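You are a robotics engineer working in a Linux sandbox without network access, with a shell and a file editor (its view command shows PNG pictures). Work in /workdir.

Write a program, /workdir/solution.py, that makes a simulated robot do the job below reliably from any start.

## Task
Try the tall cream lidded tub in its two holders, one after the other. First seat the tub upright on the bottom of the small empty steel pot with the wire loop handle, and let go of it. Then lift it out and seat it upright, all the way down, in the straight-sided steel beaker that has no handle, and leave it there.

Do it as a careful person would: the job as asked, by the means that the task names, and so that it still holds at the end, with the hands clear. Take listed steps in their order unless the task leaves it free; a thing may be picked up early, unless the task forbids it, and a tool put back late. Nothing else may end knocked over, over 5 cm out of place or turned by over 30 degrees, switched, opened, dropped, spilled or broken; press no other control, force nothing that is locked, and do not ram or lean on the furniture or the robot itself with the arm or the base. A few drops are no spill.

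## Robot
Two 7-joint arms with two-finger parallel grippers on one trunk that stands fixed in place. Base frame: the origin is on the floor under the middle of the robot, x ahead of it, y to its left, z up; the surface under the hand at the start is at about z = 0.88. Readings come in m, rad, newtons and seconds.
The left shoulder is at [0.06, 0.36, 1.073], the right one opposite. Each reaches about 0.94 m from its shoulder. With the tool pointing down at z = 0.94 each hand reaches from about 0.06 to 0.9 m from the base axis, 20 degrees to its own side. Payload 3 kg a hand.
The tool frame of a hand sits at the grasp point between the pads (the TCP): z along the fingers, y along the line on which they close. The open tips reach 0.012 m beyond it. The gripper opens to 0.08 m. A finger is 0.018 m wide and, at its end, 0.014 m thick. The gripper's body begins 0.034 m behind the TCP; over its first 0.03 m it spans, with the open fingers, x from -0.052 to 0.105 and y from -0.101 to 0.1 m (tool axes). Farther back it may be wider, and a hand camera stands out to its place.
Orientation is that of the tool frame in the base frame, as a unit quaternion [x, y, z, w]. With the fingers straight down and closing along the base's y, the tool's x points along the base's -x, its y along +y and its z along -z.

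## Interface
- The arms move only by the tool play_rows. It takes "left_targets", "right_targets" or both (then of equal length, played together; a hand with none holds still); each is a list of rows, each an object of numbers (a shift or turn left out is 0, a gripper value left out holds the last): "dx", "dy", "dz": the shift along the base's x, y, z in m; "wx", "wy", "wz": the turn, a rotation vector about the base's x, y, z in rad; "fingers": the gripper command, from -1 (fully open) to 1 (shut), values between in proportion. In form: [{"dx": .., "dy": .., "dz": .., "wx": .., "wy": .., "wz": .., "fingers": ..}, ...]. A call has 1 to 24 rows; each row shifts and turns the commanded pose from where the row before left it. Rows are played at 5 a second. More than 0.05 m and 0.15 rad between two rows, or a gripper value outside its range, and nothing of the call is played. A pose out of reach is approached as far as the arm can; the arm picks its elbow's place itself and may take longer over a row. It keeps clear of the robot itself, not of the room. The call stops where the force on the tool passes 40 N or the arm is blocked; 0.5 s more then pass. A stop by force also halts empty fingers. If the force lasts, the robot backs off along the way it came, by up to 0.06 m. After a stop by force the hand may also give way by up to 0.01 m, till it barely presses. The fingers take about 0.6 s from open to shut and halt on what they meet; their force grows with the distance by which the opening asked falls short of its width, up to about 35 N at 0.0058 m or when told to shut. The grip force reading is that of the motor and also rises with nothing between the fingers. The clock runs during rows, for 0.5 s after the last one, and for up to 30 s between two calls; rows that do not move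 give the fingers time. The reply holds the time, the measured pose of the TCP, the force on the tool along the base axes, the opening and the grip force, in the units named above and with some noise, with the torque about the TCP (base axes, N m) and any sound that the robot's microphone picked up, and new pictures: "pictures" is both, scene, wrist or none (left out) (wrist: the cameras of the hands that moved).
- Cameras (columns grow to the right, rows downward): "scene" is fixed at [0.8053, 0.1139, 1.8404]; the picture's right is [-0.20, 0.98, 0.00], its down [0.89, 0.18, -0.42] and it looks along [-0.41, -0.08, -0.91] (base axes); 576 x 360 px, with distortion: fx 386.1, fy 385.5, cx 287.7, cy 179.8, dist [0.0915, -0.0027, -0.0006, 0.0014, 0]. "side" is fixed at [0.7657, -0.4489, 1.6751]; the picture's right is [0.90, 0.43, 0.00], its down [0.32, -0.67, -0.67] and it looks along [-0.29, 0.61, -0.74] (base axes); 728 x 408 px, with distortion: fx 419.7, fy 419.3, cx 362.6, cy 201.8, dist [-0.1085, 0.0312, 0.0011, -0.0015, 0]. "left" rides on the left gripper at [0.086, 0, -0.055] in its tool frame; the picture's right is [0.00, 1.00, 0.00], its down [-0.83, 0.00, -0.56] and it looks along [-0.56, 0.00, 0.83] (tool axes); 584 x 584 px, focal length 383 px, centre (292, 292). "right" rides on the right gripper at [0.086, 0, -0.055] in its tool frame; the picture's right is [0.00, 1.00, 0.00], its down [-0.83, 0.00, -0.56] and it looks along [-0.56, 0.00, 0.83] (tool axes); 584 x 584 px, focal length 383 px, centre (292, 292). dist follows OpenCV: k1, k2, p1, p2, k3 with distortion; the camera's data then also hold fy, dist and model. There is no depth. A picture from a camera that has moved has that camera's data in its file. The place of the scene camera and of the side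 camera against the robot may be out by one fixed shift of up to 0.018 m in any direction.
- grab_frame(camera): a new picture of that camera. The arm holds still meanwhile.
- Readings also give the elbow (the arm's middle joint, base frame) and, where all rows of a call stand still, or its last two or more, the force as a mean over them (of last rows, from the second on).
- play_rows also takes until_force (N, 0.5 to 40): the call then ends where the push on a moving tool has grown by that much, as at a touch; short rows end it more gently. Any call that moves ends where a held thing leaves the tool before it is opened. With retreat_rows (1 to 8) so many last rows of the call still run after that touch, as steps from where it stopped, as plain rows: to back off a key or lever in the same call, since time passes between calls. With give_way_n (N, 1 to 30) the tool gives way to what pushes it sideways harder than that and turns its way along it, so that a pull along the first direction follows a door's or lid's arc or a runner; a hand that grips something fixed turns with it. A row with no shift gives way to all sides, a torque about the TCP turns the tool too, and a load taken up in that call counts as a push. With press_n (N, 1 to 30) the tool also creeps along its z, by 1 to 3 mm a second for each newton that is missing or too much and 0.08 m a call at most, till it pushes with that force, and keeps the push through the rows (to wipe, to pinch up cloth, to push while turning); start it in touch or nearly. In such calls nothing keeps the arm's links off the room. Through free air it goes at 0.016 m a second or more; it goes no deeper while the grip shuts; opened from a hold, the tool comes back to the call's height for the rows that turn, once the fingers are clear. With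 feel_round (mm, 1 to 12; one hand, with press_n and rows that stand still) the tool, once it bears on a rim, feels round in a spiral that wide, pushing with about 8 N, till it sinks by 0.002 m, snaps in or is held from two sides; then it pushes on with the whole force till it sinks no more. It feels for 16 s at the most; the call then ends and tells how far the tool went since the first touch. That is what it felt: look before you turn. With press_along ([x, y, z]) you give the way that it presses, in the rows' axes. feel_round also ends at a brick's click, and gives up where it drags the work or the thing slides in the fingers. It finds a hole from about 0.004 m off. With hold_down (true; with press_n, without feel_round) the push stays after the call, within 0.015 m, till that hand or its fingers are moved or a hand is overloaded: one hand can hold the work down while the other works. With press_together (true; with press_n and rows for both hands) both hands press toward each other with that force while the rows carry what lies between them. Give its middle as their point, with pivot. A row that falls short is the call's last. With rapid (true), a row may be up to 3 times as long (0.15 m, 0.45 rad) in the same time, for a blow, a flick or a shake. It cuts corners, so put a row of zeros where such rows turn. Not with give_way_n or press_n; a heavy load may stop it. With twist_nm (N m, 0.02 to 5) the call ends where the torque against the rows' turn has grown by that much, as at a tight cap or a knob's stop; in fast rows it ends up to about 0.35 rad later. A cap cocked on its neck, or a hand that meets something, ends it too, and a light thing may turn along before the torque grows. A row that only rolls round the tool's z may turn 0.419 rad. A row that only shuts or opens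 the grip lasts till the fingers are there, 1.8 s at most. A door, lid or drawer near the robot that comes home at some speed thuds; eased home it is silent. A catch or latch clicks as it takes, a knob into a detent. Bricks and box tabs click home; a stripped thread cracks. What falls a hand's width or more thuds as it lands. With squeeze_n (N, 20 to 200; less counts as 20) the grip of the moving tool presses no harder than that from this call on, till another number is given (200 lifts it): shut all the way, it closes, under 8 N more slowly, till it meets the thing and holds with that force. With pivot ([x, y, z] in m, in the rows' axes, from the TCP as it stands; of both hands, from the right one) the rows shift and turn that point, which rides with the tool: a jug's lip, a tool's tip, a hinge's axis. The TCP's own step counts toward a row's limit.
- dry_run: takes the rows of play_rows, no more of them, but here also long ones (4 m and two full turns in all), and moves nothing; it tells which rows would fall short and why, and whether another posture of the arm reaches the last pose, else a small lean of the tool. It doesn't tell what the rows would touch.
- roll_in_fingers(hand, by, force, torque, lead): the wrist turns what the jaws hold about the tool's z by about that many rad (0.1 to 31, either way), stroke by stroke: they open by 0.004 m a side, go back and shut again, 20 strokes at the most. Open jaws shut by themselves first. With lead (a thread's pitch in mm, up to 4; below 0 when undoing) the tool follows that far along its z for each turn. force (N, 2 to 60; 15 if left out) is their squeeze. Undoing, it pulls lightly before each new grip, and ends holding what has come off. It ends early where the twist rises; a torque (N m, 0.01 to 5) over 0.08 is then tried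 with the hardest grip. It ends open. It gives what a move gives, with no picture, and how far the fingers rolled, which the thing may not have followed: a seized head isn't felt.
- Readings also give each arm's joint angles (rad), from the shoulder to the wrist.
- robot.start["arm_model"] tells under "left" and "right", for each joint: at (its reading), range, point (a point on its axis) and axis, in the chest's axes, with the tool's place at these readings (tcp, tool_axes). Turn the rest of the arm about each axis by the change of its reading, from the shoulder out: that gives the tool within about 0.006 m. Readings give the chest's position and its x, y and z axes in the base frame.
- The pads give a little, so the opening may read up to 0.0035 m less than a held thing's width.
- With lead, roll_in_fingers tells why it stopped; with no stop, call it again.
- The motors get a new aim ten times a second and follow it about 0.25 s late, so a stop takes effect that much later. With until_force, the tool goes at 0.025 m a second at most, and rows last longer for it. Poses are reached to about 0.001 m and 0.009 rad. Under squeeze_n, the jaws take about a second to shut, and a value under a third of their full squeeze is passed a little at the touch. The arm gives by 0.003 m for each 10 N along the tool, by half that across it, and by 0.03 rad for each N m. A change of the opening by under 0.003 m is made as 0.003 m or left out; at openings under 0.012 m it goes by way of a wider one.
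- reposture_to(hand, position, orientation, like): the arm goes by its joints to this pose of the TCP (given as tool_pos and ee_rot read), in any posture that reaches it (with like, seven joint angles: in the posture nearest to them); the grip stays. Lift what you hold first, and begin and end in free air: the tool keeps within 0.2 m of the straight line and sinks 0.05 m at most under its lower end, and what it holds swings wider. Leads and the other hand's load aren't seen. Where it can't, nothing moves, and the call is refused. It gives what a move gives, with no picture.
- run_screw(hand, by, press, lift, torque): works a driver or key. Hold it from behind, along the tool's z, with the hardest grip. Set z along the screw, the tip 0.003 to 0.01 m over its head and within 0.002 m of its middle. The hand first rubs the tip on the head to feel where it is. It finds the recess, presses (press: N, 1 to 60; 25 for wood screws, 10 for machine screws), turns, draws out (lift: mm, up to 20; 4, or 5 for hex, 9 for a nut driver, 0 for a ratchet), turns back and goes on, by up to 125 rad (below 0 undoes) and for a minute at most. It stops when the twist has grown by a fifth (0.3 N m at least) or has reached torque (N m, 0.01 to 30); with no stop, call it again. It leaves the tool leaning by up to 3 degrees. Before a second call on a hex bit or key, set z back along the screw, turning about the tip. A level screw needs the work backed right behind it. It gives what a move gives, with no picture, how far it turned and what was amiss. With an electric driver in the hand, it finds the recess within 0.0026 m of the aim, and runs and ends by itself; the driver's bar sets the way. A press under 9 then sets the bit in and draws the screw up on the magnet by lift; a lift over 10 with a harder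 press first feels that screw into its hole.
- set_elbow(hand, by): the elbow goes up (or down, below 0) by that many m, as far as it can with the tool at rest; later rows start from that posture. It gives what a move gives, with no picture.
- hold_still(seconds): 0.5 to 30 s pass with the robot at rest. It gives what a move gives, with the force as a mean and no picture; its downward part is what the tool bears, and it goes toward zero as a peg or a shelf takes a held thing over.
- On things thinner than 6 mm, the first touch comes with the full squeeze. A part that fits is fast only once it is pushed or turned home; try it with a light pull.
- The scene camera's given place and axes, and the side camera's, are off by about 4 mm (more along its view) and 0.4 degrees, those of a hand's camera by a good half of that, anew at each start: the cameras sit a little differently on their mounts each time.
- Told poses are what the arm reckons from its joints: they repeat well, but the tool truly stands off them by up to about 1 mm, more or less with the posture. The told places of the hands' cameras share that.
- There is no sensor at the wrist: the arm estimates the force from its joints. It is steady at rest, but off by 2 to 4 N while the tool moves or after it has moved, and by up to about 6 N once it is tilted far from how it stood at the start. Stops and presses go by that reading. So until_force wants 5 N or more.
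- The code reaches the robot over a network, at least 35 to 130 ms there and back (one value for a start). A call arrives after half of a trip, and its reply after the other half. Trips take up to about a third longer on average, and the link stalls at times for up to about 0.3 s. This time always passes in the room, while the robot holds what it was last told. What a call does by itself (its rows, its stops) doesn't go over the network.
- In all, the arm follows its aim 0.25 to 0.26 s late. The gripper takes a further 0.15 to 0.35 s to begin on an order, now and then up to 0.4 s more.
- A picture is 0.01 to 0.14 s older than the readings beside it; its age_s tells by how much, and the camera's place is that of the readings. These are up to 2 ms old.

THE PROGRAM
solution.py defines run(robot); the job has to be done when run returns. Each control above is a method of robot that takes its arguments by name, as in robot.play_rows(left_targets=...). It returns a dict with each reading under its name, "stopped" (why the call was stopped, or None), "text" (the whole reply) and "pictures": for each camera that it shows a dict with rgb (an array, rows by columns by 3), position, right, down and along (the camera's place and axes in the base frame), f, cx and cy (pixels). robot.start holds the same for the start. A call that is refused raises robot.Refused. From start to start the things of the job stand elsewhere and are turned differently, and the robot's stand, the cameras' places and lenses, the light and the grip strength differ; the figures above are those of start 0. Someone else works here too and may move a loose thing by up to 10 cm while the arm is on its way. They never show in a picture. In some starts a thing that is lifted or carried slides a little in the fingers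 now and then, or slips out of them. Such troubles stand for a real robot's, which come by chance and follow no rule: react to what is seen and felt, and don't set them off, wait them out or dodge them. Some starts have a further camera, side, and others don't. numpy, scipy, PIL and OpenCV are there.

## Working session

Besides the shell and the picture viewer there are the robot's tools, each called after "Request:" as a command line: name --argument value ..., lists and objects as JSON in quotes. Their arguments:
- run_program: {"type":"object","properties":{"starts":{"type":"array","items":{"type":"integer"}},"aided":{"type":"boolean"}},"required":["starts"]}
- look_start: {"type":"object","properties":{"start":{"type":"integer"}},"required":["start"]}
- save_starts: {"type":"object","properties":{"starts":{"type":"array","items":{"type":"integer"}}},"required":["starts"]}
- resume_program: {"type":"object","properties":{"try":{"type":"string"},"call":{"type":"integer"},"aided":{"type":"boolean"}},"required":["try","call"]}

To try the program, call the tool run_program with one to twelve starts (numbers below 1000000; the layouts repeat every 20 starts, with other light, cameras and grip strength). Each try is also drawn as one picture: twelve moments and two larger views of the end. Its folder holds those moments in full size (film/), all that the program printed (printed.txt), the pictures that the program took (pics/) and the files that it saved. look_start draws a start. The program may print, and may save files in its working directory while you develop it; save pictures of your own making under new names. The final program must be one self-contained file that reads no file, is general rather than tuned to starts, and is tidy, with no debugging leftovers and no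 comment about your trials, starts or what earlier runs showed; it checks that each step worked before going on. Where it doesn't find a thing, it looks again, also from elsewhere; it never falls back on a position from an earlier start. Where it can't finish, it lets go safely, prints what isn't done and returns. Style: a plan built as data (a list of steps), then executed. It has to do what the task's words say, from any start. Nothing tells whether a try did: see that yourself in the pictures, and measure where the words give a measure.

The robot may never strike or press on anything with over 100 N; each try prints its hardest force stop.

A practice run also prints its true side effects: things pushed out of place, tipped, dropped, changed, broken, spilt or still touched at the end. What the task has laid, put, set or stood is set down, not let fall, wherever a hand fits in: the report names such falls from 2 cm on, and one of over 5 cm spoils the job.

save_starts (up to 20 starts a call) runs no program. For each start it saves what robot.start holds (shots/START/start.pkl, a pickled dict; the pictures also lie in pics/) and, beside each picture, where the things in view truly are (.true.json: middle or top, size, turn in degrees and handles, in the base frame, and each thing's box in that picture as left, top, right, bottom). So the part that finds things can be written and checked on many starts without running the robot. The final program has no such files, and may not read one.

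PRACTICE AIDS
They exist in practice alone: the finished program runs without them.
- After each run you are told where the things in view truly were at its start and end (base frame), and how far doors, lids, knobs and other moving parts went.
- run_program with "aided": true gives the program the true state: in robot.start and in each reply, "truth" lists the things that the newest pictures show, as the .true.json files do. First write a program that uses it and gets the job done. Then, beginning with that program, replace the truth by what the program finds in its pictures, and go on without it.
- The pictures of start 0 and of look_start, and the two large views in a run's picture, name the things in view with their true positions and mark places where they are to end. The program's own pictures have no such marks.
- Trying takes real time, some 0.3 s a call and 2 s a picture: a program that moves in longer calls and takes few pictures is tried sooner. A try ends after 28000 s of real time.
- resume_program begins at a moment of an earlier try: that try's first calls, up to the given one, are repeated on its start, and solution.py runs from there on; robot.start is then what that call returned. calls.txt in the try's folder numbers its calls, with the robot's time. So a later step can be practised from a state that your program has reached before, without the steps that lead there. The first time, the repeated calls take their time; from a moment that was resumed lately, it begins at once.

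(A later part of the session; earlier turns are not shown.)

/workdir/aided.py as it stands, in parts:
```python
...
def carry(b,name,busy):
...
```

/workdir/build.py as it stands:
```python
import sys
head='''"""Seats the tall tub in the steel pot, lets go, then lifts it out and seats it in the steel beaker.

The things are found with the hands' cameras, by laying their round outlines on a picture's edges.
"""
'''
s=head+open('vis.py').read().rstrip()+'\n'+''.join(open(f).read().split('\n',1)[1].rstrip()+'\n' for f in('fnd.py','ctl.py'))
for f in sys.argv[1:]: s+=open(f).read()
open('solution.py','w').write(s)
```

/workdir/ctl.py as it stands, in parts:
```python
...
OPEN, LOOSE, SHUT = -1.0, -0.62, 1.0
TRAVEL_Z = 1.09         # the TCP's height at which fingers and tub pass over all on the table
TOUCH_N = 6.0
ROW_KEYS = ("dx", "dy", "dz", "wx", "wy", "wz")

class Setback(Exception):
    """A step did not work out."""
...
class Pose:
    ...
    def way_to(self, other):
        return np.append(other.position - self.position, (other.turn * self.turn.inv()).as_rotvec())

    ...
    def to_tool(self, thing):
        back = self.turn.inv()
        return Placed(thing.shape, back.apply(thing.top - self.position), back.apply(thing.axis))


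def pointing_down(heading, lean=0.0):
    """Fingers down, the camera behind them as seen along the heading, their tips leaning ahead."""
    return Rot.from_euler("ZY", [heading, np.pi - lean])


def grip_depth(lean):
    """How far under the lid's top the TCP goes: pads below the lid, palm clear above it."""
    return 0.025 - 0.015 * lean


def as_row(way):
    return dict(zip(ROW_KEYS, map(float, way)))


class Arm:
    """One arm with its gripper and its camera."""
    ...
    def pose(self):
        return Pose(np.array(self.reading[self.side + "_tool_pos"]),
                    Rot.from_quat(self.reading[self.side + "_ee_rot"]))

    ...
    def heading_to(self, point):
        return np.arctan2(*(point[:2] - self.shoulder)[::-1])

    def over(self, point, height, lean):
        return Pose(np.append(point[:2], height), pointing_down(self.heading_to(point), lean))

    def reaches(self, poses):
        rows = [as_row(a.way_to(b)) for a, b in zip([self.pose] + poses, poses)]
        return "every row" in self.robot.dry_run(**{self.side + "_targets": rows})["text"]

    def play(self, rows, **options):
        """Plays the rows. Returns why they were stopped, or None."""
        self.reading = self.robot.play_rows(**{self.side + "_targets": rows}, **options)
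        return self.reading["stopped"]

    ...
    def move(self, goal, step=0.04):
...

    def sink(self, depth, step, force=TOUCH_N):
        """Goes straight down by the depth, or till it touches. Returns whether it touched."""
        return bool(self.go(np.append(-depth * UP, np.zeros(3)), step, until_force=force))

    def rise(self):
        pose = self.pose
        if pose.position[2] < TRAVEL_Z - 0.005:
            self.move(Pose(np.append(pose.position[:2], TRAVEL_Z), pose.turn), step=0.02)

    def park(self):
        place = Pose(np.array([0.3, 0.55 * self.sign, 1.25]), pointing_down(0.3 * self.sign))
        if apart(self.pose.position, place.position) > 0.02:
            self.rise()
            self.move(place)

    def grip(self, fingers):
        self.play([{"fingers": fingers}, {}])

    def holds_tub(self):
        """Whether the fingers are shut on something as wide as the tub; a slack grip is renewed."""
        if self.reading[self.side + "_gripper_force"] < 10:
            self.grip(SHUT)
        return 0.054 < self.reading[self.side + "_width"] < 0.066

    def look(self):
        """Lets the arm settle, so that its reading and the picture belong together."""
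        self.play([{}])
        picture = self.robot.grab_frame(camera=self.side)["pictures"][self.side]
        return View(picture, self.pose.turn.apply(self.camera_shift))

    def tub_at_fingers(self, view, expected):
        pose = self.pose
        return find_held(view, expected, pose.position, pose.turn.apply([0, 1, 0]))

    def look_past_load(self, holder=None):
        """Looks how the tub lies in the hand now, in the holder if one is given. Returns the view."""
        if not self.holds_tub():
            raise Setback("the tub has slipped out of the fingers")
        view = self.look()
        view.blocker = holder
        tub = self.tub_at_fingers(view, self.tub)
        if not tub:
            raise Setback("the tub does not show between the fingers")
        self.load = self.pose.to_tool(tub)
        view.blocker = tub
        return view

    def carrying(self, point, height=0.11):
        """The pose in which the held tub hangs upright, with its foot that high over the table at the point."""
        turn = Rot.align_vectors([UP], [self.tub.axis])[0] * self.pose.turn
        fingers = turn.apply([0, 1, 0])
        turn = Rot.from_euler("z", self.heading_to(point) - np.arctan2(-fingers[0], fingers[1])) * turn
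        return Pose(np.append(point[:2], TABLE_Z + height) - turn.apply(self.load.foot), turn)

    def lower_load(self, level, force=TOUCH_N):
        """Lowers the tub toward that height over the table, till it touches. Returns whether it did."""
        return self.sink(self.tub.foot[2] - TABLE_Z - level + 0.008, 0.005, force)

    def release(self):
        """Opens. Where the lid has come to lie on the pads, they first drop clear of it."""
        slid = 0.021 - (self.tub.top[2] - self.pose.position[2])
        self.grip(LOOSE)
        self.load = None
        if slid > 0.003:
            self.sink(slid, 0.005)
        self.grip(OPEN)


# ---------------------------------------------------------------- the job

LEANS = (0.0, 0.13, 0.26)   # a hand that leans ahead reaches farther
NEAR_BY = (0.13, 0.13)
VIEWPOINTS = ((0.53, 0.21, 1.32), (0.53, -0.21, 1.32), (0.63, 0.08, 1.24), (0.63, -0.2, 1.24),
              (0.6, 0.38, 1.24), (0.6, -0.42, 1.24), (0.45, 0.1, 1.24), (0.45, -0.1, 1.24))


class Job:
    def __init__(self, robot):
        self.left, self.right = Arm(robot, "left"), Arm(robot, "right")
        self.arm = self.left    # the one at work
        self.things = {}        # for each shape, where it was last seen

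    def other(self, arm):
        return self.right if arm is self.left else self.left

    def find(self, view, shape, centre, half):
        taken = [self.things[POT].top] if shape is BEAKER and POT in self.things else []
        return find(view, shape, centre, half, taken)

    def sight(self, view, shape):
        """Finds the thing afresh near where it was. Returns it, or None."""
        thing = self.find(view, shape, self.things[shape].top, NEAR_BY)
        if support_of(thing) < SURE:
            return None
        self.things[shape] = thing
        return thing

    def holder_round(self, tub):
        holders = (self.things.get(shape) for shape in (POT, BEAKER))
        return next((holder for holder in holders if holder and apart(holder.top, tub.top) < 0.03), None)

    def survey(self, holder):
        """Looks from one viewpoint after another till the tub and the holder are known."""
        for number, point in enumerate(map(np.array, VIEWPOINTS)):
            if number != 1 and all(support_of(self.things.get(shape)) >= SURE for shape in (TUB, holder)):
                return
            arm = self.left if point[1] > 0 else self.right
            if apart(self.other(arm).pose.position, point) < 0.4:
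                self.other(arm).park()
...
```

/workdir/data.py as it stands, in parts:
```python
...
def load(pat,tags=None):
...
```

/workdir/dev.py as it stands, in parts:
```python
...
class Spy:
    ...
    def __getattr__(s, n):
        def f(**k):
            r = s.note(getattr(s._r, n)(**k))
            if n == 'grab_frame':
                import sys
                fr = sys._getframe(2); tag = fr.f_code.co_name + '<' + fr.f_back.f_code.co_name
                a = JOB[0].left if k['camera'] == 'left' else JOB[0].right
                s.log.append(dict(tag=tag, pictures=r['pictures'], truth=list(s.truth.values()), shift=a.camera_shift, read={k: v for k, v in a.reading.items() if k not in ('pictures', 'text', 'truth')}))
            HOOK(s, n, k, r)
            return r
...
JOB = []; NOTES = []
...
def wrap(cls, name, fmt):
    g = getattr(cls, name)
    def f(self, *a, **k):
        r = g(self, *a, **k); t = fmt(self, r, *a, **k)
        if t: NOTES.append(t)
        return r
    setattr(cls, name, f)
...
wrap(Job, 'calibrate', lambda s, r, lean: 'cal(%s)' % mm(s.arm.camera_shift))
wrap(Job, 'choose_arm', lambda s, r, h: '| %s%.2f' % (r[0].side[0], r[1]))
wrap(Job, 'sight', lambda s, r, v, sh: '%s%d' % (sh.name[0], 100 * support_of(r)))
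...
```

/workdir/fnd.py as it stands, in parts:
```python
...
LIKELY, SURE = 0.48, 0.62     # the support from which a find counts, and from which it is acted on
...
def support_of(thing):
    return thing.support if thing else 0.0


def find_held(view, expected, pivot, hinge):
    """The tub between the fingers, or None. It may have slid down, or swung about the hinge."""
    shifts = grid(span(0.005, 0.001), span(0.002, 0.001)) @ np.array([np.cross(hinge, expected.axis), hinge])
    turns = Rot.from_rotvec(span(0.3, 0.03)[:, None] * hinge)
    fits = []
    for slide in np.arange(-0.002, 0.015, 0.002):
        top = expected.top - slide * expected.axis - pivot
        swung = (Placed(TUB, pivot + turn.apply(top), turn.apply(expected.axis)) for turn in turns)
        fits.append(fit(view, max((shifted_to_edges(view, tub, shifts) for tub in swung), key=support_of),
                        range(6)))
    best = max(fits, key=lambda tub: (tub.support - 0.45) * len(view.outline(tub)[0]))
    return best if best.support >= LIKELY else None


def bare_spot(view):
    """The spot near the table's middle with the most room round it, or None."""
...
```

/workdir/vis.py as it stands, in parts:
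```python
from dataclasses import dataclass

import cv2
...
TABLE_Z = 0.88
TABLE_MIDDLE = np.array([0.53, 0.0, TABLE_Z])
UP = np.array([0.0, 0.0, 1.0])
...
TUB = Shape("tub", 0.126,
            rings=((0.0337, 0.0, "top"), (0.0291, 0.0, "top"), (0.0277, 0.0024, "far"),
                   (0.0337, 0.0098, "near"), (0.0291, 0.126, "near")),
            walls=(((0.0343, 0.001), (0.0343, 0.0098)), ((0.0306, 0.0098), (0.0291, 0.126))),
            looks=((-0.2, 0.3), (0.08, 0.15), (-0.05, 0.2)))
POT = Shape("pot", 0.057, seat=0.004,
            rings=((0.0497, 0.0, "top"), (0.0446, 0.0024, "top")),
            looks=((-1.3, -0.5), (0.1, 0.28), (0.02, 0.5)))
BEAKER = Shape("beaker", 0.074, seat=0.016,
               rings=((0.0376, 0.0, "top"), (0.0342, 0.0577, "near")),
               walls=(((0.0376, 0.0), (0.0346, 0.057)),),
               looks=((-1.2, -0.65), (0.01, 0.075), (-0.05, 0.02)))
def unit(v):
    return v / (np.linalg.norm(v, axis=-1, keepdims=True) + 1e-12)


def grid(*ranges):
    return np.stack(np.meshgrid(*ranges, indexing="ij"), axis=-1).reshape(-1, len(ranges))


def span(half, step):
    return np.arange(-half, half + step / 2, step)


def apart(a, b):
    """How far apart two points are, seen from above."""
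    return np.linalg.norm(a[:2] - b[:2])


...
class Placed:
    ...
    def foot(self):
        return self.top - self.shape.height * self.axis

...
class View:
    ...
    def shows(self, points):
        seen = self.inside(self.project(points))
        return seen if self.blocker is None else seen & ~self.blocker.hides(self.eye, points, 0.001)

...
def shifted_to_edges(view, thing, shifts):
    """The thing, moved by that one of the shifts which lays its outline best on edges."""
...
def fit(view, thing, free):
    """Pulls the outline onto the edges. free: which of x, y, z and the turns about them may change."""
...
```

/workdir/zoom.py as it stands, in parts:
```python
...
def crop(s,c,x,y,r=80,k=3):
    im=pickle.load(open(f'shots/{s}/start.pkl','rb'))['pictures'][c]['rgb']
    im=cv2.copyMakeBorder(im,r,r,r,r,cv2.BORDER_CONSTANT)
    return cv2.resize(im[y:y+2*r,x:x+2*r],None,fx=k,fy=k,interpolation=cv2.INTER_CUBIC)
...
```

```bash
cd /workdir; sed -i 's/span(0.3, 0.03)\[:, None\]/span(0.36, 0.03)[:, None]/' fnd.py
cat > mkfault.py <<'E'
import pickle,sys
F=eval(sys.argv[1])
M={tuple(pickle.load(open(f'shots/{s}/start.pkl','rb'))['left_tool_pos']):(s,f) for s,f in F.items()}
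open('fault.py','w').write('FAULTS='+repr(M)+'''
_run2 = run
def once(cls, name, when, act, before=False):
    g = getattr(cls, name); done = []
    def f(self, *a, **k):
        go = not done and when(self, *a)
        if go: done.append(1)
        if go and before: act(self)
        r = g(self, *a, **k)
        if go and not before: act(self)
        return r
    setattr(cls, name, f)
def nudge(arm, d):
    p = arm.pose; arm.move(Pose(p.position + np.append(d, 0), p.turn))
def run(robot):
    global LEANS
    key = min(FAULTS, key=lambda k: np.linalg.norm(np.subtract(k, robot.start['left_tool_pos'])))
    print('FAULT', FAULTS[key]); SH = dict(tub=TUB, pot=POT, beaker=BEAKER)
    for kind, what, d in FAULTS[key][1]:
        if kind == 'belief':
            def act(j, what=what, d=d): t = j.things[SH[what]]; t.top = t.top + np.append(d, 0)
            once(Job, 'choose_arm', lambda j, h, what=what: what == 'tub' or h.name == what, act)
        if kind == 'late':
            def act(j, what=what, d=d): t = j.things[SH[what]]; t.top = t.top + np.append(d, 0); nudge(j.arm, d)
            once(Job, 'line_up', lambda j, h, what=what: h.name == what, act)
        if kind == 'latetub':
            once(Arm, 'sink', lambda a, *x: True, lambda a, d=d: nudge(a, d), True)
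        if kind == 'slack':
            def act(a, d=d):
                if d[1] < 0.1: a.go(np.array([0, 0, d[1], 0, 0, 0.]), .02)
                else: a.go(np.array([0, 0, TRAVEL_Z - a.pose.position[2], 0, 0, 0.]), .02)
                a.play([{'fingers': d[0]}] + [{}] * 5); a.play([{'dy': .02}] * 3 + [{'dy': -.02}] * 3)
                NOTES.append('SLACK(%s)' % a.reading[a.side + '_width'])
            once(Arm, 'rise', lambda a: a.load is not None, act, True)
        if kind == 'leans': LEANS = d
    _run2(robot)
''')
E
python mkfault.py "{22:[('belief','tub',(0.07,-0.07)),('belief','pot',(-0.1,0)),('belief','beaker',(-0.09,0.03))], 25:[('latetub','',(0,0.02)),('late','pot',(0.1,0)),('late','beaker',(0.0,0.02))], 27:[('slack','',(-0.57,1))], 23:[('leans','',(0.0,))], 26:[('slack','',(-1,0.02))], 29:[('slack','',(-1,1))]}"; python build.py dev.py fault.py
```

```text
(no output)
```

Request:
run_program --starts '[22,25,27,23,26,29]' --aided true

```text
start 22: the program ran to its end; ended at 120 s after 83 calls; force stops 0; side effects: none; picture: runs/012_start22/film.png
truly, at the start (base frame, m): tall tub middle [0.483, -0.154, 0.941], turned 106.0 degrees; melting pot top [0.555, 0.121, 0.884], turned 68.0 degrees; steel beaker top [0.488, -0.02, 0.884], turned 79.0 degrees; melting pot middle [0.571, 0.162, 0.909], turned 68.0 degrees; tall tub lid middle [0.483, -0.154, 1.001], turned 106.0 degrees; steel beaker middle [0.488, -0.02, 0.917], turned 79.0 degrees; clean paper cup middle [0.684, 0.36, 0.916], turned -158.0 degrees; dye bottle cap middle [0.809, 0.229, 0.932], turned 125.0 degrees; fragrance bottle cap middle [0.824, 0.293, 0.964], turned 100.0 degrees; fragrance bottle cap middle [0.812, 0.322, 0.964], turned 100.0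 degrees; dial middle [0.695, -0.4, 0.928], turned to 0.0 degrees (shut 0.0, open 355.0); dye bottle cap middle [0.814, 0.264, 0.932], turned 56.0 degrees; dye bottle cap middle [0.837, 0.23, 0.932], turned 91.0 degrees; dye bottle middle [0.809, 0.229, 0.91], turned 125.0 degrees; dye bottle cap middle [0.837, 0.252, 0.932], turned 128.0 degrees; flower glass middle [0.827, 0.173, 0.913], turned 101.0 degrees
truly, at the end (base frame, m): tall tub middle [0.488, -0.02, 0.957], turned 115.0 degrees; melting pot top [0.555, 0.121, 0.884], turned 68.0 degrees
truly, parts that move: dial turns from 0 (shut) to 355 (open) degrees: 0 at the start, 0 to 0 on the way, 0 at the end; lamp key slides from 0 (shut) to 2 (open) mm: -0 at the start, -0 to -0 on the way, -0 at the end
FAULT (22, [('belief', 'tub', (0.07, -0.07)), ('belief', 'pot', (-0.1, 0)), ('belief', 'beaker', (-0.09, 0.03))])
Could not take the tub: the left arm does not reach [ 0.55 -0.23  1.14].
Done: the tub stood in the pot and now stands in the beaker.
| l0.00 | l0.00 t87 t92 cal(0.8,-2.3,-3.6) t89 h81/25/0 h79/25/0 h77/26/0 p93 h78/25/0 p96 h79/26/0 SIT(94 0.5,0.4) t91 SIT(94 0.9,0.4) | l0.00 t90 h78/25/0 h79/25/0 h78/25/0 b0 h76/25/0 b82 h78/25/0 b89 h77/25/0 b85 h72/25/1 SIT(83 0.2,0.4) t86 SIT(87 0.7,0.8)

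start 25: the program ran to its end; ended at 202 s after 140 calls; force stops 0; side effects: none; picture: runs/012_start25/film.png
truly, at the start (base frame, m): tall tub middle [0.556, -0.316, 0.941], turned 26.0 degrees; melting pot top [0.514, 0.196, 0.884], turned -171.0 degrees; steel beaker top [0.605, 0.06, 0.884], turned 137.0 degrees; tall tub lid middle [0.556, -0.316, 1.001], turned 26.0 degrees; melting pot middle [0.471, 0.189, 0.909], turned -171.0 degrees; steel beaker middle [0.605, 0.06, 0.917], turned 137.0 degrees; clean paper cup middle [0.684, 0.36, 0.916], turned -158.0 degrees; dial middle [0.695, -0.4, 0.928], turned to 0.0 degrees (shut 0.0, open 355.0); fragrance bottle cap middle [0.812, 0.322, 0.964], turned 100.0 degrees; fragrance bottle cap middle [0.824, 0.294, 0.964], turned 100.0 degrees; dye bottle cap middle [0.809, 0.229, 0.932], turned 125.0 degrees; kitchen timer middle [0.695, -0.4, 0.897], turned -90.0 degrees; dye bottle cap middle [0.814, 0.264, 0.932], turned 56.0 degrees; lamp key middle [0.77, -0.164, 0.94], slid to -0.0 (shut 0.0, open 0.002); dye bottle middle [0.809, 0.229, 0.91], turned 125.0 degrees; fragrance bottle middle [0.812, 0.322, 0.926], turned 100.0 degrees
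truly, at the end (base frame, m): tall tub middle [0.606, 0.059, 0.957], turned 65.0 degrees; melting pot top [0.514, 0.196, 0.884], turned -171.0 degrees
truly, parts that move: dial turns from 0 (shut) to 355 (open) degrees: 0 at the start, 0 to 0 on the way, 0 at the end; lamp key slides from 0 (shut) to 2 (open) mm: -0 at the start, -0 to -0 on the way, -0 at the end; kitchen scale tare button slides from 0 (shut) to 2 (open) mm: -0 at the start, -0 to -0 on the way, -0 at the end
FAULT (25, [('latetub', '', (0, 0.02)), ('late', 'pot', (0.1, 0)), ('late', 'beaker', (0.0, 0.02))])
Could not take the tub: the hand touched something on its way down.
Could not seat the tub on the bottom of the pot: the right arm does not reach [0.61 0.2  1.1 ].
Done: the tub stood in the pot and now stands in the beaker.
| r0.00 t87 t96 cal(-0.9,-2.2,-0.0) t92 | r0.00 t89 t96 cal(-0.7,-2.1,-0.3) t92 h88/25/0 h81/15/0 h80/15/0 p96 h79/15/1 | l0.00 t90 t92 cal(1.3,0.5,-2.8) t92 h86/24/0 h84/25/0 h83/25/0 p96 h85/25/0 p98 h80/25/0 SIT(83 1.7,0.9) t89 SIT(96 0.4,0.7) | l0.00 t90 h81/25/0 h78/16/1 h78/16/0 b82 h79/16/0 b76 h78/16/0 SIT-NO(36 10.0,58.8) h77/16/0 b93 h78/16/0 b74 h78/16/0 SIT(80 0.7,1.0) t87 SIT(86 0.4,1.1)

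start 27: the program ran to its end; ended at 438 s after 234 calls; force stops 0; side effects: none; picture: runs/012_start27/film.png
truly, at the start (base frame, m): tall tub middle [0.538, -0.296, 0.941], turned -113.0 degrees; melting pot top [0.746, 0.118, 0.884], turned 111.0 degrees; steel beaker top [0.658, -0.146, 0.884], turned 107.0 degrees; tall tub lid middle [0.538, -0.296, 1.001], turned -113.0 degrees; melting pot middle [0.73, 0.159, 0.909], turned 111.0 degrees; dye bottle cap middle [0.859, 0.229, 0.932], turned 125.0 degrees; fragrance bottle cap middle [0.874, 0.294, 0.964], turned 100.0 degrees; clean paper cup middle [0.734, 0.36, 0.916], turned -158.0 degrees; fragrance bottle cap middle [0.862, 0.322, 0.964], turned 100.0 degrees; dye bottle cap middle [0.864, 0.264, 0.932], turned 56.0 degrees; dye bottle cap middle [0.887, 0.231, 0.932], turned 91.0 degrees; dye bottle middle [0.859, 0.229, 0.91], turned 125.0 degrees; flower glass middle [0.877, 0.173, 0.913], turned 101.0 degrees; dye bottle cap middle [0.887, 0.252, 0.932], turned 128.0 degrees; used wick tab middle [0.913, 0.065, 0.958], turned 90.0 degrees; flower glass middle [0.879, 0.115, 0.913], turned 113.0 degrees
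truly, at the end (base frame, m): tall tub middle [0.581, -0.39, 0.912], turned 109.0 degrees; melting pot top [0.746, 0.118, 0.884], turned 111.0 degrees; steel beaker top [0.658, -0.146, 0.884], turned 107.0 degrees; steel beaker middle [0.658, -0.146, 0.917], turned 107.0 degrees; fan blades middle [0.446, 0.924, 1.1], turned to 0.0 degrees (shut 0.0, open 360.0)
truly, parts that move: dial turns from 0 (shut) to 355 (open) degrees: 0 at the start, 0 to 0 on the way, 0 at the end; lamp key slides from 0 (shut) to 2 (open) mm: -0 at the start, -0 to -0 on the way, -0 at the end; kitchen scale tare button slides from 0 (shut) to 2 (open) mm: -0 at the start, -0 to -0 on the way, -0 at the end; fan blades turns from 0 (shut) to 360 (open) degrees: 0 at the start, 0 to 0 on the way, 0 at the end
FAULT (27, [('slack', '', (-0.57, 1))])
Could not take the tub: the tub has slipped out of the fingers.
Could not find the tub and the pot: no standing tub is to be seen.
Could not find the tub and the pot: no standing tub is to be seen.
Could not find the tub and the pot: no standing tub is to be seen.
Could not find the tub and the pot: no standing tub is to be seen.
Could not find the tub and the pot: no standing tub is to be seen.
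Could not find the tub and the pot: no standing tub is to be seen.
Could not find the tub and the pot: no standing tub is to be seen.
Not done: find the tub and the pot; take the tub; seat the tub on the bottom of the pot; let go of the tub in the pot; find the tub and the beaker; lift the tub out of the pot; seat the tub all the way down in the beaker; let go of the tub in the beaker; move the hand clear.
| l0.26 t85 t82 cal(-0.5,0.1,5.3) t78 h96/22/0 SLACK(0.0629)

start 23: the program ran to its end; ended at 156 s after 105 calls; force stops 0; side effects: none; picture: runs/012_start23/film.png
truly, at the start (base frame, m): tall tub middle [0.677, -0.255, 0.941], turned -137.0 degrees; melting pot top [0.635, 0.177, 0.884], turned 156.0 degrees; steel beaker top [0.503, -0.056, 0.884], turned 139.0 degrees; tall tub lid middle [0.677, -0.255, 1.001], turned -137.0 degrees; melting pot middle [0.595, 0.195, 0.909], turned 156.0 degrees; dial middle [0.745, -0.35, 0.928], turned to 0.0 degrees (shut 0.0, open 355.0); fragrance bottle cap middle [0.874, 0.343, 0.964], turned 100.0 degrees; fragrance bottle cap middle [0.862, 0.372, 0.964], turned 100.0 degrees; clean paper cup middle [0.734, 0.41, 0.916], turned -158.0 degrees; dye bottle cap middle [0.859, 0.279, 0.932], turned 125.0 degrees; steel beaker middle [0.503, -0.056, 0.917], turned 139.0 degrees; dye bottle cap middle [0.864, 0.314, 0.932], turned 56.0 degrees; kitchen timer middle [0.745, -0.35, 0.897], turned -90.0 degrees; dye bottle cap middle [0.887, 0.28, 0.932], turned 91.0 degrees; dye bottle cap middle [0.887, 0.302, 0.932], turned 128.0 degrees; dye bottle middle [0.859, 0.279, 0.91], turned 125.0 degrees
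truly, at the end (base frame, m): tall tub middle [0.503, -0.056, 0.957], turned -118.0 degrees; melting pot top [0.635, 0.177, 0.884], turned 156.0 degrees; steel beaker top [0.502, -0.055, 0.884], turned 139.0 degrees
truly, parts that move: dial turns from 0 (shut) to 355 (open) degrees: 0 at the start, 0 to 0 on the way, 0 at the end; lamp key slides from 0 (shut) to 2 (open) mm: -0 at the start, -0 to -0 on the way, -0 at the end; kitchen scale tare button slides from 0 (shut) to 2 (open) mm: -0 at the start, -0 to -0 on the way, -0 at the end
FAULT (23, [('leans', '', (0.0,))])
Could not seat the tub on the bottom of the pot: the right arm does not reach [0.63 0.18 1.1 ].
Done: the tub stood in the pot and now stands in the beaker.
| r0.00 t87 t97 cal(3.3,-0.1,-6.5) t94 h86/26/0 h83/16/1 h86/16/1 | l0.00 t86 t94 cal(-0.0,1.2,-0.4) t97 h89/26/0 h77/15/0 h78/15/0 p96 h80/15/0 p96 h76/16/0 SIT(93 0.3,0.5) t89 SIT(97 1.3,0.0) | l0.00 t90 h82/24/0 h84/25/0 h86/25/0 b85 h86/24/0 b84 h83/25/0 SIT(86 1.0,0.9) t88 SIT(86 0.5,0.6)

start 26: the program ran to its end; ended at 150 s after 101 calls; force stops 0; side effects: none; picture: runs/012_start26/film.png
truly, at the start (base frame, m): tall tub middle [0.662, -0.289, 0.941], turned 94.0 degrees; melting pot top [0.553, 0.21, 0.884], turned 143.0 degrees; steel beaker top [0.566, 0.002, 0.884], turned -123.0 degrees; tall tub lid middle [0.662, -0.289, 1.001], turned 94.0 degrees; melting pot middle [0.518, 0.237, 0.909], turned 143.0 degrees; steel beaker middle [0.566, 0.002, 0.917], turned -123.0 degrees; dial middle [0.745, -0.4, 0.928], turned to 0.0 degrees (shut 0.0, open 355.0); kitchen timer middle [0.745, -0.4, 0.897], turned -90.0 degrees; lamp key middle [0.82, -0.164, 0.94], slid to -0.0 (shut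 0.0, open 0.002); clean paper cup middle [0.734, 0.36, 0.916], turned -158.0 degrees; dye bottle cap middle [0.859, 0.229, 0.932], turned 125.0 degrees
truly, at the end (base frame, m): tall tub middle [0.566, 0.002, 0.957], turned 120.0 degrees; melting pot top [0.553, 0.21, 0.884], turned 143.0 degrees; fan blades middle [0.446, 0.924, 1.1], turned to 0.0 degrees (shut 0.0, open 360.0)
truly, parts that move: dial turns from 0 (shut) to 355 (open) degrees: 0 at the start, 0 to 0 on the way, 0 at the end; lamp key slides from 0 (shut) to 2 (open) mm: -0 at the start, -0 to -0 on the way, -0 at the end; fan blades turns from 0 (shut) to 360 (open) degrees: 0 at the start, 0 to 0 on the way, 0 at the end; kitchen scale tare button slides from 0 (shut) to 2 (open) mm: -0 at the start, -0 to -0 on the way, -0 at the end
FAULT (26, [('slack', '', (-1, 0.02))])
Could not take the tub: the tub has slipped out of the fingers.
Done: the tub stood in the pot and now stands in the beaker.
| r0.00 t87 t91 cal(3.6,0.3,-5.1) t87 h83/25/0 SLACK(0.0799) | r0.00 t88 t94 cal(3.7,-0.0,-5.3) t89 h82/26/0 h85/26/0 h80/27/0 p94 h81/27/0 p95 h79/26/0 SIT(86 1.0,0.8) t80 SIT(98 1.2,0.5) | l0.00 t84 t91 cal(0.4,-1.9,3.0) t92 h79/26/0 h86/26/0 h90/26/0 b90 h90/26/0 b82 h85/26/0 SIT(83 0.5,0.9) t88 SIT(84 0.4,0.6)

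start 29: the program ran to its end; ended at 156 s after 101 calls; force stops 0; side effects: none; picture: runs/012_start29/film.png
truly, at the start (base frame, m): tall tub middle [0.524, -0.225, 0.941], turned 42.0 degrees; melting pot top [0.516, 0.217, 0.884], turned -33.0 degrees; steel beaker top [0.467, 0.02, 0.884], turned 154.0 degrees; tall tub lid middle [0.524, -0.225, 1.001], turned 42.0 degrees; melting pot middle [0.553, 0.193, 0.909], turned -33.0 degrees; steel beaker middle [0.467, 0.02, 0.917], turned 154.0 degrees; clean paper cup middle [0.734, 0.36, 0.916], turned -158.0 degrees; lamp key middle [0.82, -0.164, 0.94], slid to -0.0 (shut 0.0, open 0.002); fragrance bottle cap middle [0.862, 0.322, 0.964], turned 100.0 degrees; fragrance bottle cap middle [0.874, 0.294, 0.964], turned 100.0 degrees; dye bottle cap middle [0.859, 0.229, 0.932], turned 125.0 degrees; dye bottle cap middle [0.864, 0.264, 0.932], turned 56.0 degrees; dye bottle middle [0.859, 0.229, 0.91], turned 125.0 degrees; dial middle [0.745, -0.4, 0.928], turned to 0.0 degrees (shut 0.0, open 355.0); dye bottle cap middle [0.887, 0.231, 0.932], turned 91.0 degrees; dye bottle cap middle [0.887, 0.252, 0.932], turned 128.0 degrees
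truly, at the end (base frame, m): tall tub middle [0.467, 0.02, 0.957], turned 57.0 degrees; melting pot top [0.516, 0.217, 0.884], turned -33.0 degrees; steel beaker top [0.467, 0.02, 0.884], turned 154.0 degrees
truly, parts that move: lamp key slides from 0 (shut) to 2 (open) mm: -0 at the start, -0 to -0 on the way, -0 at the end; dial turns from 0 (shut) to 355 (open) degrees: 0 at the start, 0 to 0 on the way, 0 at the end; fan blades turns from 0 (shut) to 360 (open) degrees: 0 at the start, 0 to 0 on the way, 0 at the end; kitchen scale tare button slides from 0 (shut) to 2 (open) mm: -0 at the start, -0 to -0 on the way, -0 at the end
FAULT (29, [('slack', '', (-1, 1))])
Could not take the tub: the tub has slipped out of the fingers.
Done: the tub stood in the pot and now stands in the beaker.
| r0.00 t91 t97 cal(-1.6,0.2,-0.4) t96 h88/26/0 SLACK(0.0799) | r0.00 t90 t96 cal(-1.6,-0.1,-0.5) t94 h86/25/0 h88/25/0 h86/25/0 p92 h87/25/0 p95 h85/25/0 SIT(89 0.6,0.6) t91 SIT(98 0.9,0.1) | l0.00 t82 t89 cal(-2.6,-1.6,1.8) t94 h79/25/0 h86/25/0 h88/25/0 b85 h88/25/0 b87 h84/26/0 SIT(87 0.8,0.4) t89 SIT(86 1.2,0.2)
```

```bash
cd /workdir; python - <<'E'
s=open('ctl.py').read()
def rep(a,b):
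    global s
    assert s.count(a)==1,(s.count(a),a)
    s=s.replace(a,b)
rep("TOUCH_N = 6.0\n","LIGHT_N, PLAIN_N, FIRM_N = 6.0, 8.0, 10.0   # pushes that count as a touch\n")
rep("def sink(self, depth, step, force=TOUCH_N):","def sink(self, depth, step, force=PLAIN_N):")
i=s.index("    def look_past_load"); j=s.index("    def carrying")
s=s[:i]+'''    def look_past_load(self, holder=None):
        """Looks how the tub lies in the hand now, in the holder if one is given.

        Returns the view, and the tub if it shows.
        """
        if not self.holds_tub():
            raise Setback("the tub has slipped out of the fingers")
        view = self.look()
        view.blocker = holder
        tub = self.tub_at_fingers(view, self.tub)
        if tub:
            self.load = self.pose.to_tool(tub)
        view.blocker = self.tub
        return view, tub

'''+s[j:]
rep("def lower_load(self, level, force=TOUCH_N):","def lower_load(self, level, force):")
i=s.index("# ---------------------------------------------------------------- the job")
s=s[:i]+'''# ---------------------------------------------------------------- the job

UPRIGHT_REACH = 0.745       # from the shoulder, seen from above
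LEANS = (0.0, 0.13, 0.26)   # a hand that leans ahead reaches farther, but holds less surely
VIEWPOINTS = ((0.53, 0.21, 1.32), (0.63, 0.12, 1.24), (0.6, 0.4, 1.24), (0.45, 0.1, 1.24))  # left; mirrored


class Job:
    def __init__(self, robot):
        self.arms = Arm(robot, "left"), Arm(robot, "right")
        self.arm = self.arms[0]     # the one at work
        self.things = {}            # for each shape, where it was last seen standing

    def other(self, arm):
        return self.arms[arm is self.arms[0]]

    def nearest_arm(self, *points):
        return min(self.arms, key=lambda arm: arm.stretch(*points))

    def holder_round(self, tub):
        holders = (self.things.get(shape) for shape in (POT, BEAKER))
        return next((holder for holder in holders if holder and apart(holder.top, tub.top) < 0.03), None)

    # -- looking

    def find(self, view, shape, centre, half):
        taken = [self.things[POT].top] if shape is BEAKER and POT in self.things else []
        return find(view, shape, centre, half, taken)

    def sight(self, view, shape):
        """Finds the thing afresh near where it was. Returns it, or None."""
        thing = self.find(view, shape, self.things[shape].top, (0.13, 0.13))
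        if support_of(thing) < SURE:
            return None
        self.things[shape] = thing
        return thing

    def look_over_table(self, arm, point):
        if apart(self.other(arm).pose.position, point) < 0.4:
            self.other(arm).park()
        arm.move(Pose(point, pointing_down(0.0, -0.17)))
        view = arm.look()
        for shape in (TUB, POT, BEAKER):
            thing = self.find(view, shape, (0.58, 0.0), (0.28, 0.6))
            if support_of(thing) > support_of(self.things.get(shape)):
                self.things[shape] = thing

    def home_in(self, pose_for):
        """Goes to a pose that depends on the tub's place, till the tub is seen to be there."""
        for _ in range(3):
            before = self.things[TUB]
            self.arm.move(pose_for(before.top))
            tub = self.sight(self.arm.look(), TUB)
            if not tub:
                raise Setback("the tub is not where it was")
            if apart(tub.top, before.top) < 0.02:
                return tub
        raise Setback("the tub does not stay in one place")

    def calibrate(self, lean):
        """Sees the tub twice with a quarter roll between, which tells how far off the camera sits."""
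        arm, slopes, seen = self.arm, [], []
        for roll in (np.pi / 2, 0.0):
            turn = pointing_down(arm.heading_to(self.things[TUB].top), lean) * Rot.from_euler("z", roll)
            tub = self.home_in(lambda top: Pose(top - turn.apply([0, 0, 0.14]), turn))
            holder = self.holder_round(tub)
            slopes.append(np.hstack([np.eye(3)[:, :2], -arm.pose.turn.as_matrix()]))
            seen.append(tub.top - UP * (TABLE_Z + TUB.height + (holder.shape.seat if holder else 0.0)))
        shift = arm.camera_shift + np.linalg.lstsq(np.vstack(slopes), np.hstack(seen), rcond=None)[0][2:]
        if np.linalg.norm(shift) > 0.014:
            raise Setback("two looks at the tub do not agree")
        arm.camera_shift, arm.calibrated = shift, True

    def look_round_for(self, holder):
        """Looks from either side, past the held tub, for a holder that has left its place."""
        arm, point = self.arm, self.things[holder].top
        ahead = unit(np.append(point[:2] - arm.shoulder, 0.0))
        for side in (arm.sign, -arm.sign):
            arm.carry(point + 0.14 * side * np.cross(UP, ahead) - 0.05 * ahead, 0.22)
            if self.sight(arm.look_past_load()[0], holder):
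                return
        raise Setback(f"the {holder.name} is not where it was")

    def sits_in(self, view, tub, holder):
        """Whether the view shows the tub upright and all the way down in the holder."""
        view.blocker = tub
        shifts = grid(span(0.006, 0.001), span(0.006, 0.001), [0.0])
        seen = fit(view, shifted_to_edges(view, self.things[holder], shifts), range(2))
        return (seen.support > LIKELY and apart(seen.top, tub.top) < 0.008 and tub.tilt < 0.06
                and abs(tub.foot[2] - TABLE_Z - holder.seat) < 0.003)

    # -- handling

    def pick_up(self, arm, goal):
        """Lifts the tub with that arm, in a grip in which it can also set it down at the goal."""
        self.arm = arm
        self.other(arm).park()
        lean = arm.least_lean(self.things[TUB].top, goal)
        if not arm.calibrated:
            self.calibrate(lean)
        tub = self.home_in(lambda top: arm.over(top, top[2] + 0.05, lean))
        arm.move(arm.over(tub.top, tub.top[2] + 0.03, lean))
        if arm.sink(arm.pose.position[2] - tub.top[2] + grip_depth(lean), 0.01):
            raise Setback("the hand touched something on its way down")
        view = arm.look()
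        view.blocker = self.holder_round(tub)
        tub = arm.tub_at_fingers(view, tub)
        if not tub or apart(tub.top, arm.pose.position) > 0.006:
            raise Setback("the tub is not between the fingers")
        arm.grip(SHUT)
        if not arm.holds_tub():
            raise Setback("the fingers did not shut on the tub")
        arm.load = arm.pose.to_tool(tub)
        arm.rise()
        arm.look_past_load()

    def line_up(self, holder):
        """Brings the tub upright over the holder, till one picture shows the two in line."""
        for _ in range(7):
            self.arm.carry(self.things[holder].top)
            view, tub = self.arm.look_past_load()
            seen = self.sight(view, holder)
            if not seen:
                self.look_round_for(holder)
            elif tub and apart(seen.top, tub.foot) < 0.0012 and tub.tilt < 0.015:
                return
        raise Setback(f"the tub does not come in line with the {holder.name}")

    def room_for_tub(self):
        """A bare spot of the table that both arms reach; failing that, where the tub last stood."""
        for side in (0.0, 0.12, -0.12):
            self.arm.carry(TABLE_MIDDLE + (0.06, side, 0.0), 0.25)
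            spot = bare_spot(self.arm.look_past_load()[0])
            if spot is not None:
                return spot
        return self.things[TUB].foot

    def set_aside(self):
        arm = self.arm
        arm.rise()
        arm.carry(self.room_for_tub())
        arm.lower_load(0.0, FIRM_N)
        arm.look_past_load()
        self.things[TUB] = arm.tub
        arm.release()

    def recover(self):
        """Gets back to empty hands in free air, and forgets what it knew."""
        arm = self.arm
        if arm.load and arm.holds_tub():
            self.set_aside()
        else:
            arm.grip(OPEN)
            arm.rise()
        arm.load, arm.calibrated = None, False
        self.things.clear()

    # -- the steps of the plan

    def survey(self, holder):
        """Looks from one pair of viewpoints after another till the tub and the holder are known."""
        for x, y, z in VIEWPOINTS:
            if all(support_of(self.things.get(shape)) >= SURE for shape in (TUB, holder)):
                return
            for arm in self.arms:
                self.look_over_table(arm, np.array([x, y * arm.sign, z]))
        for shape in (TUB, holder):
            if shape not in self.things:
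                raise Setback(f"no standing {shape.name} is to be seen")

    def bring_in_reach(self, holder):
        """Where no one arm reaches both tub and holder, stands the tub at the table's middle."""
        tub, goal = self.things[TUB].top, self.things[holder].top
        taker, placer = self.nearest_arm(tub), self.nearest_arm(goal)
        if taker is not placer and min(taker.stretch(tub, goal), placer.stretch(tub)) > UPRIGHT_REACH:
            self.pick_up(taker, TABLE_MIDDLE)
            self.set_aside()

    def take_tub(self, holder):
        goal = self.things[holder].top
        self.pick_up(self.nearest_arm(self.things[TUB].top, goal), goal)

    def seat_tub(self, holder):
        for force in (LIGHT_N, PLAIN_N, FIRM_N):
            self.line_up(holder)
            touched = self.arm.lower_load(holder.seat, force)
            view, tub = self.arm.look_past_load(self.things[holder])
            if touched and tub and self.sits_in(view, tub, holder):
                self.things[TUB] = tub
                return
            self.arm.rise()
        raise Setback(f"the tub does not go down to the bottom of the {holder.name}")

    def let_go(self, holder):
        self.arm.release()
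        view = self.arm.look()
        tub = self.sight(view, TUB)
        if not tub or not self.sits_in(view, tub, holder):
            raise Setback(f"the tub does not stand in the {holder.name}")

    def stand_clear(self, _=None):
        self.arm.park()


# ---------------------------------------------------------------- the plan

@dataclass(frozen=True)
class Step:
    text: str
    action: Callable
    holder: Shape = None
    tries: int = 4


PLAN = [
    Step("find the tub and the pot", Job.survey, POT, tries=2),
    Step("have the tub within one arm's reach of the pot", Job.bring_in_reach, POT),
    Step("take the tub", Job.take_tub, POT),
    Step("seat the tub on the bottom of the pot", Job.seat_tub, POT),
    Step("let go of the tub in the pot", Job.let_go, POT),
    Step("find the tub and the beaker", Job.survey, BEAKER, tries=2),
    Step("have the tub within one arm's reach of the beaker", Job.bring_in_reach, BEAKER),
    Step("take the tub again", Job.take_tub, BEAKER),
    Step("seat the tub all the way down in the beaker", Job.seat_tub, BEAKER),
    Step("let go of the tub in the beaker", Job.let_go, BEAKER),
    Step("move the hand clear", Job.stand_clear, tries=2),
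]


def run(robot):
    """Works through the plan. After a setback it frees the hand and begins anew on that holder."""
    job, failures = Job(robot), Counter()
    index, upset = 0, False
    while index < len(PLAN) and all(failures[step] < step.tries for step in PLAN):
        step = PLAN[index]
        try:
            if upset:
                job.recover()
            step.action(job, step.holder)
            index, upset = index + 1, False
        except (Setback, robot.Refused) as trouble:
            print(f"Could not {step.text}: {trouble}.")
            failures[step] += 1
            index, upset = [each.holder for each in PLAN].index(step.holder), True
    if index == len(PLAN):
        print("Done: the tub stood in the pot, and now stands in the beaker.")
        return
    try:
        job.recover()
        job.stand_clear()
    except (Setback, robot.Refused) as trouble:
        print(f"Could not free the hand: {trouble}.")
    print("Not done: " + "; ".join(step.text for step in PLAN[index:]) + ".")
'''
rep('''    def reaches(self, poses):
        rows = [as_row(a.way_to(b)) for a, b in zip([self.pose] + poses, poses)]
        return "every row" in self.robot.dry_run(**{self.side + "_targets": rows})["text"]
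''','''    def stretch(self, *points):
        return max(apart(self.shoulder, point) for point in points)

    def least_lean(self, *points):
        """The least lean of the hand with which the arm gets over all these points."""
        for lean in LEANS:
            poses = [self.pose] + [self.over(point, TRAVEL_Z + 0.015, lean) for point in points]
            rows = [as_row(a.way_to(b)) for a, b in zip(poses, poses[1:])]
            if "every row" in self.robot.dry_run(**{self.side + "_targets": rows})["text"]:
                return lean
        raise Setback(f"the {self.side} arm does not reach that far")
''')
rep('''UPRIGHT_REACH = 0.745       # from the shoulder, seen from above
LEANS = (0.0, 0.13, 0.26)   # a hand that leans ahead reaches farther, but holds less surely
''','')
rep('''LIGHT_N, PLAIN_N''','''UPRIGHT_REACH = 0.745   # from the shoulder, seen from above, with the fingers straight down
LEANS = (0.0, 0.13, 0.26)   # a hand that leans ahead reaches farther, but holds less surely
LIGHT_N, PLAIN_N''') if False else None
s=s.replace("LIGHT_N, PLAIN_N, FIRM_N = 6.0","""UPRIGHT_REACH = 0.745   # from the shoulder, seen from above, with the fingers straight down
LEANS = (0.0, 0.13, 0.26)   # a hand that leans ahead reaches farther, but holds less surely
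LIGHT_N, PLAIN_N, FIRM_N = 6.0""")
rep('''    def carrying(self, point, height=0.11):
        """The pose in which the held tub hangs upright, with its foot that high over the table at the point."""''','''    def carry(self, point, height=0.11):
        """Brings the held tub upright over the point, with its foot that high over the table."""''')
rep('''        return Pose(np.append(point[:2], TABLE_Z + height) - turn.apply(self.load.foot), turn)''','''        self.move(Pose(np.append(point[:2], TABLE_Z + height) - turn.apply(self.load.foot), turn), step=0.025)''')
rep('''        """Opens. Where the lid has come to lie on the pads, they first drop clear of it."""''','''        """Opens and rises. Where the lid has come to lie on the pads, they first drop clear of it."""''')
rep('''            self.sink(slid, 0.005)
        self.grip(OPEN)
''','''            self.sink(slid, 0.005)
        self.grip(OPEN)
        self.rise()
''')
open('ctl.py','w').write(s)
s=open('vis.py').read()
s=s.replace("from dataclasses import dataclass\n","from collections import Counter\nfrom dataclasses import dataclass\nfrom typing import Callable\n")
open('vis.py','w').write(s)
s=open('dev.py').read()
s=s.replace("a = JOB[0].left if k['camera'] == 'left' else JOB[0].right","a = JOB[0].arms[k['camera'] == 'right']")
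s=s.replace("wrap(Job, 'choose_arm', lambda s, r, h: '| %s%.2f' % (r[0].side[0], r[1]))","wrap(Arm, 'least_lean', lambda s, r, *p: '| %s%.2f' % (s.side[0], r))\nwrap(Job, 'room_for_tub', lambda s, r: 'SPOT%s' % r[:2].round(3))\nwrap(Job, 'look_over_table', lambda s, r, *a: 'v')")
open('dev.py','w').write(s)
s=open('mkfault.py').read()
s=s.replace("once(Job, 'choose_arm', lambda j, h, what=what: what == 'tub' or h.name == what, act)","once(Arm, 'least_lean', lambda a, *p: True, lambda a, act=act: act(JOB[0])) if what == 'tub' else once(Job, 'take_tub', lambda j, h, what=what: h.name == what, act)")
open('mkfault.py','w').write(s)
E
python mkfault.py "{27:[('slack','',(-0.57,1))], 22:[('late','pot',(0.0,0.1)),('late','beaker',(0.0,-0.1))], 31:[('belief','tub',(0.1,0)),('belief','pot',(0.03,-0.09)),('belief','beaker',(-0.03,-0.09))], 36:[('belief','tub',(-0.1,0)),('late','beaker',(0.007,0))]}"; python build.py dev.py fault.py; python -c "import solution"
```

```text
(no output)
```

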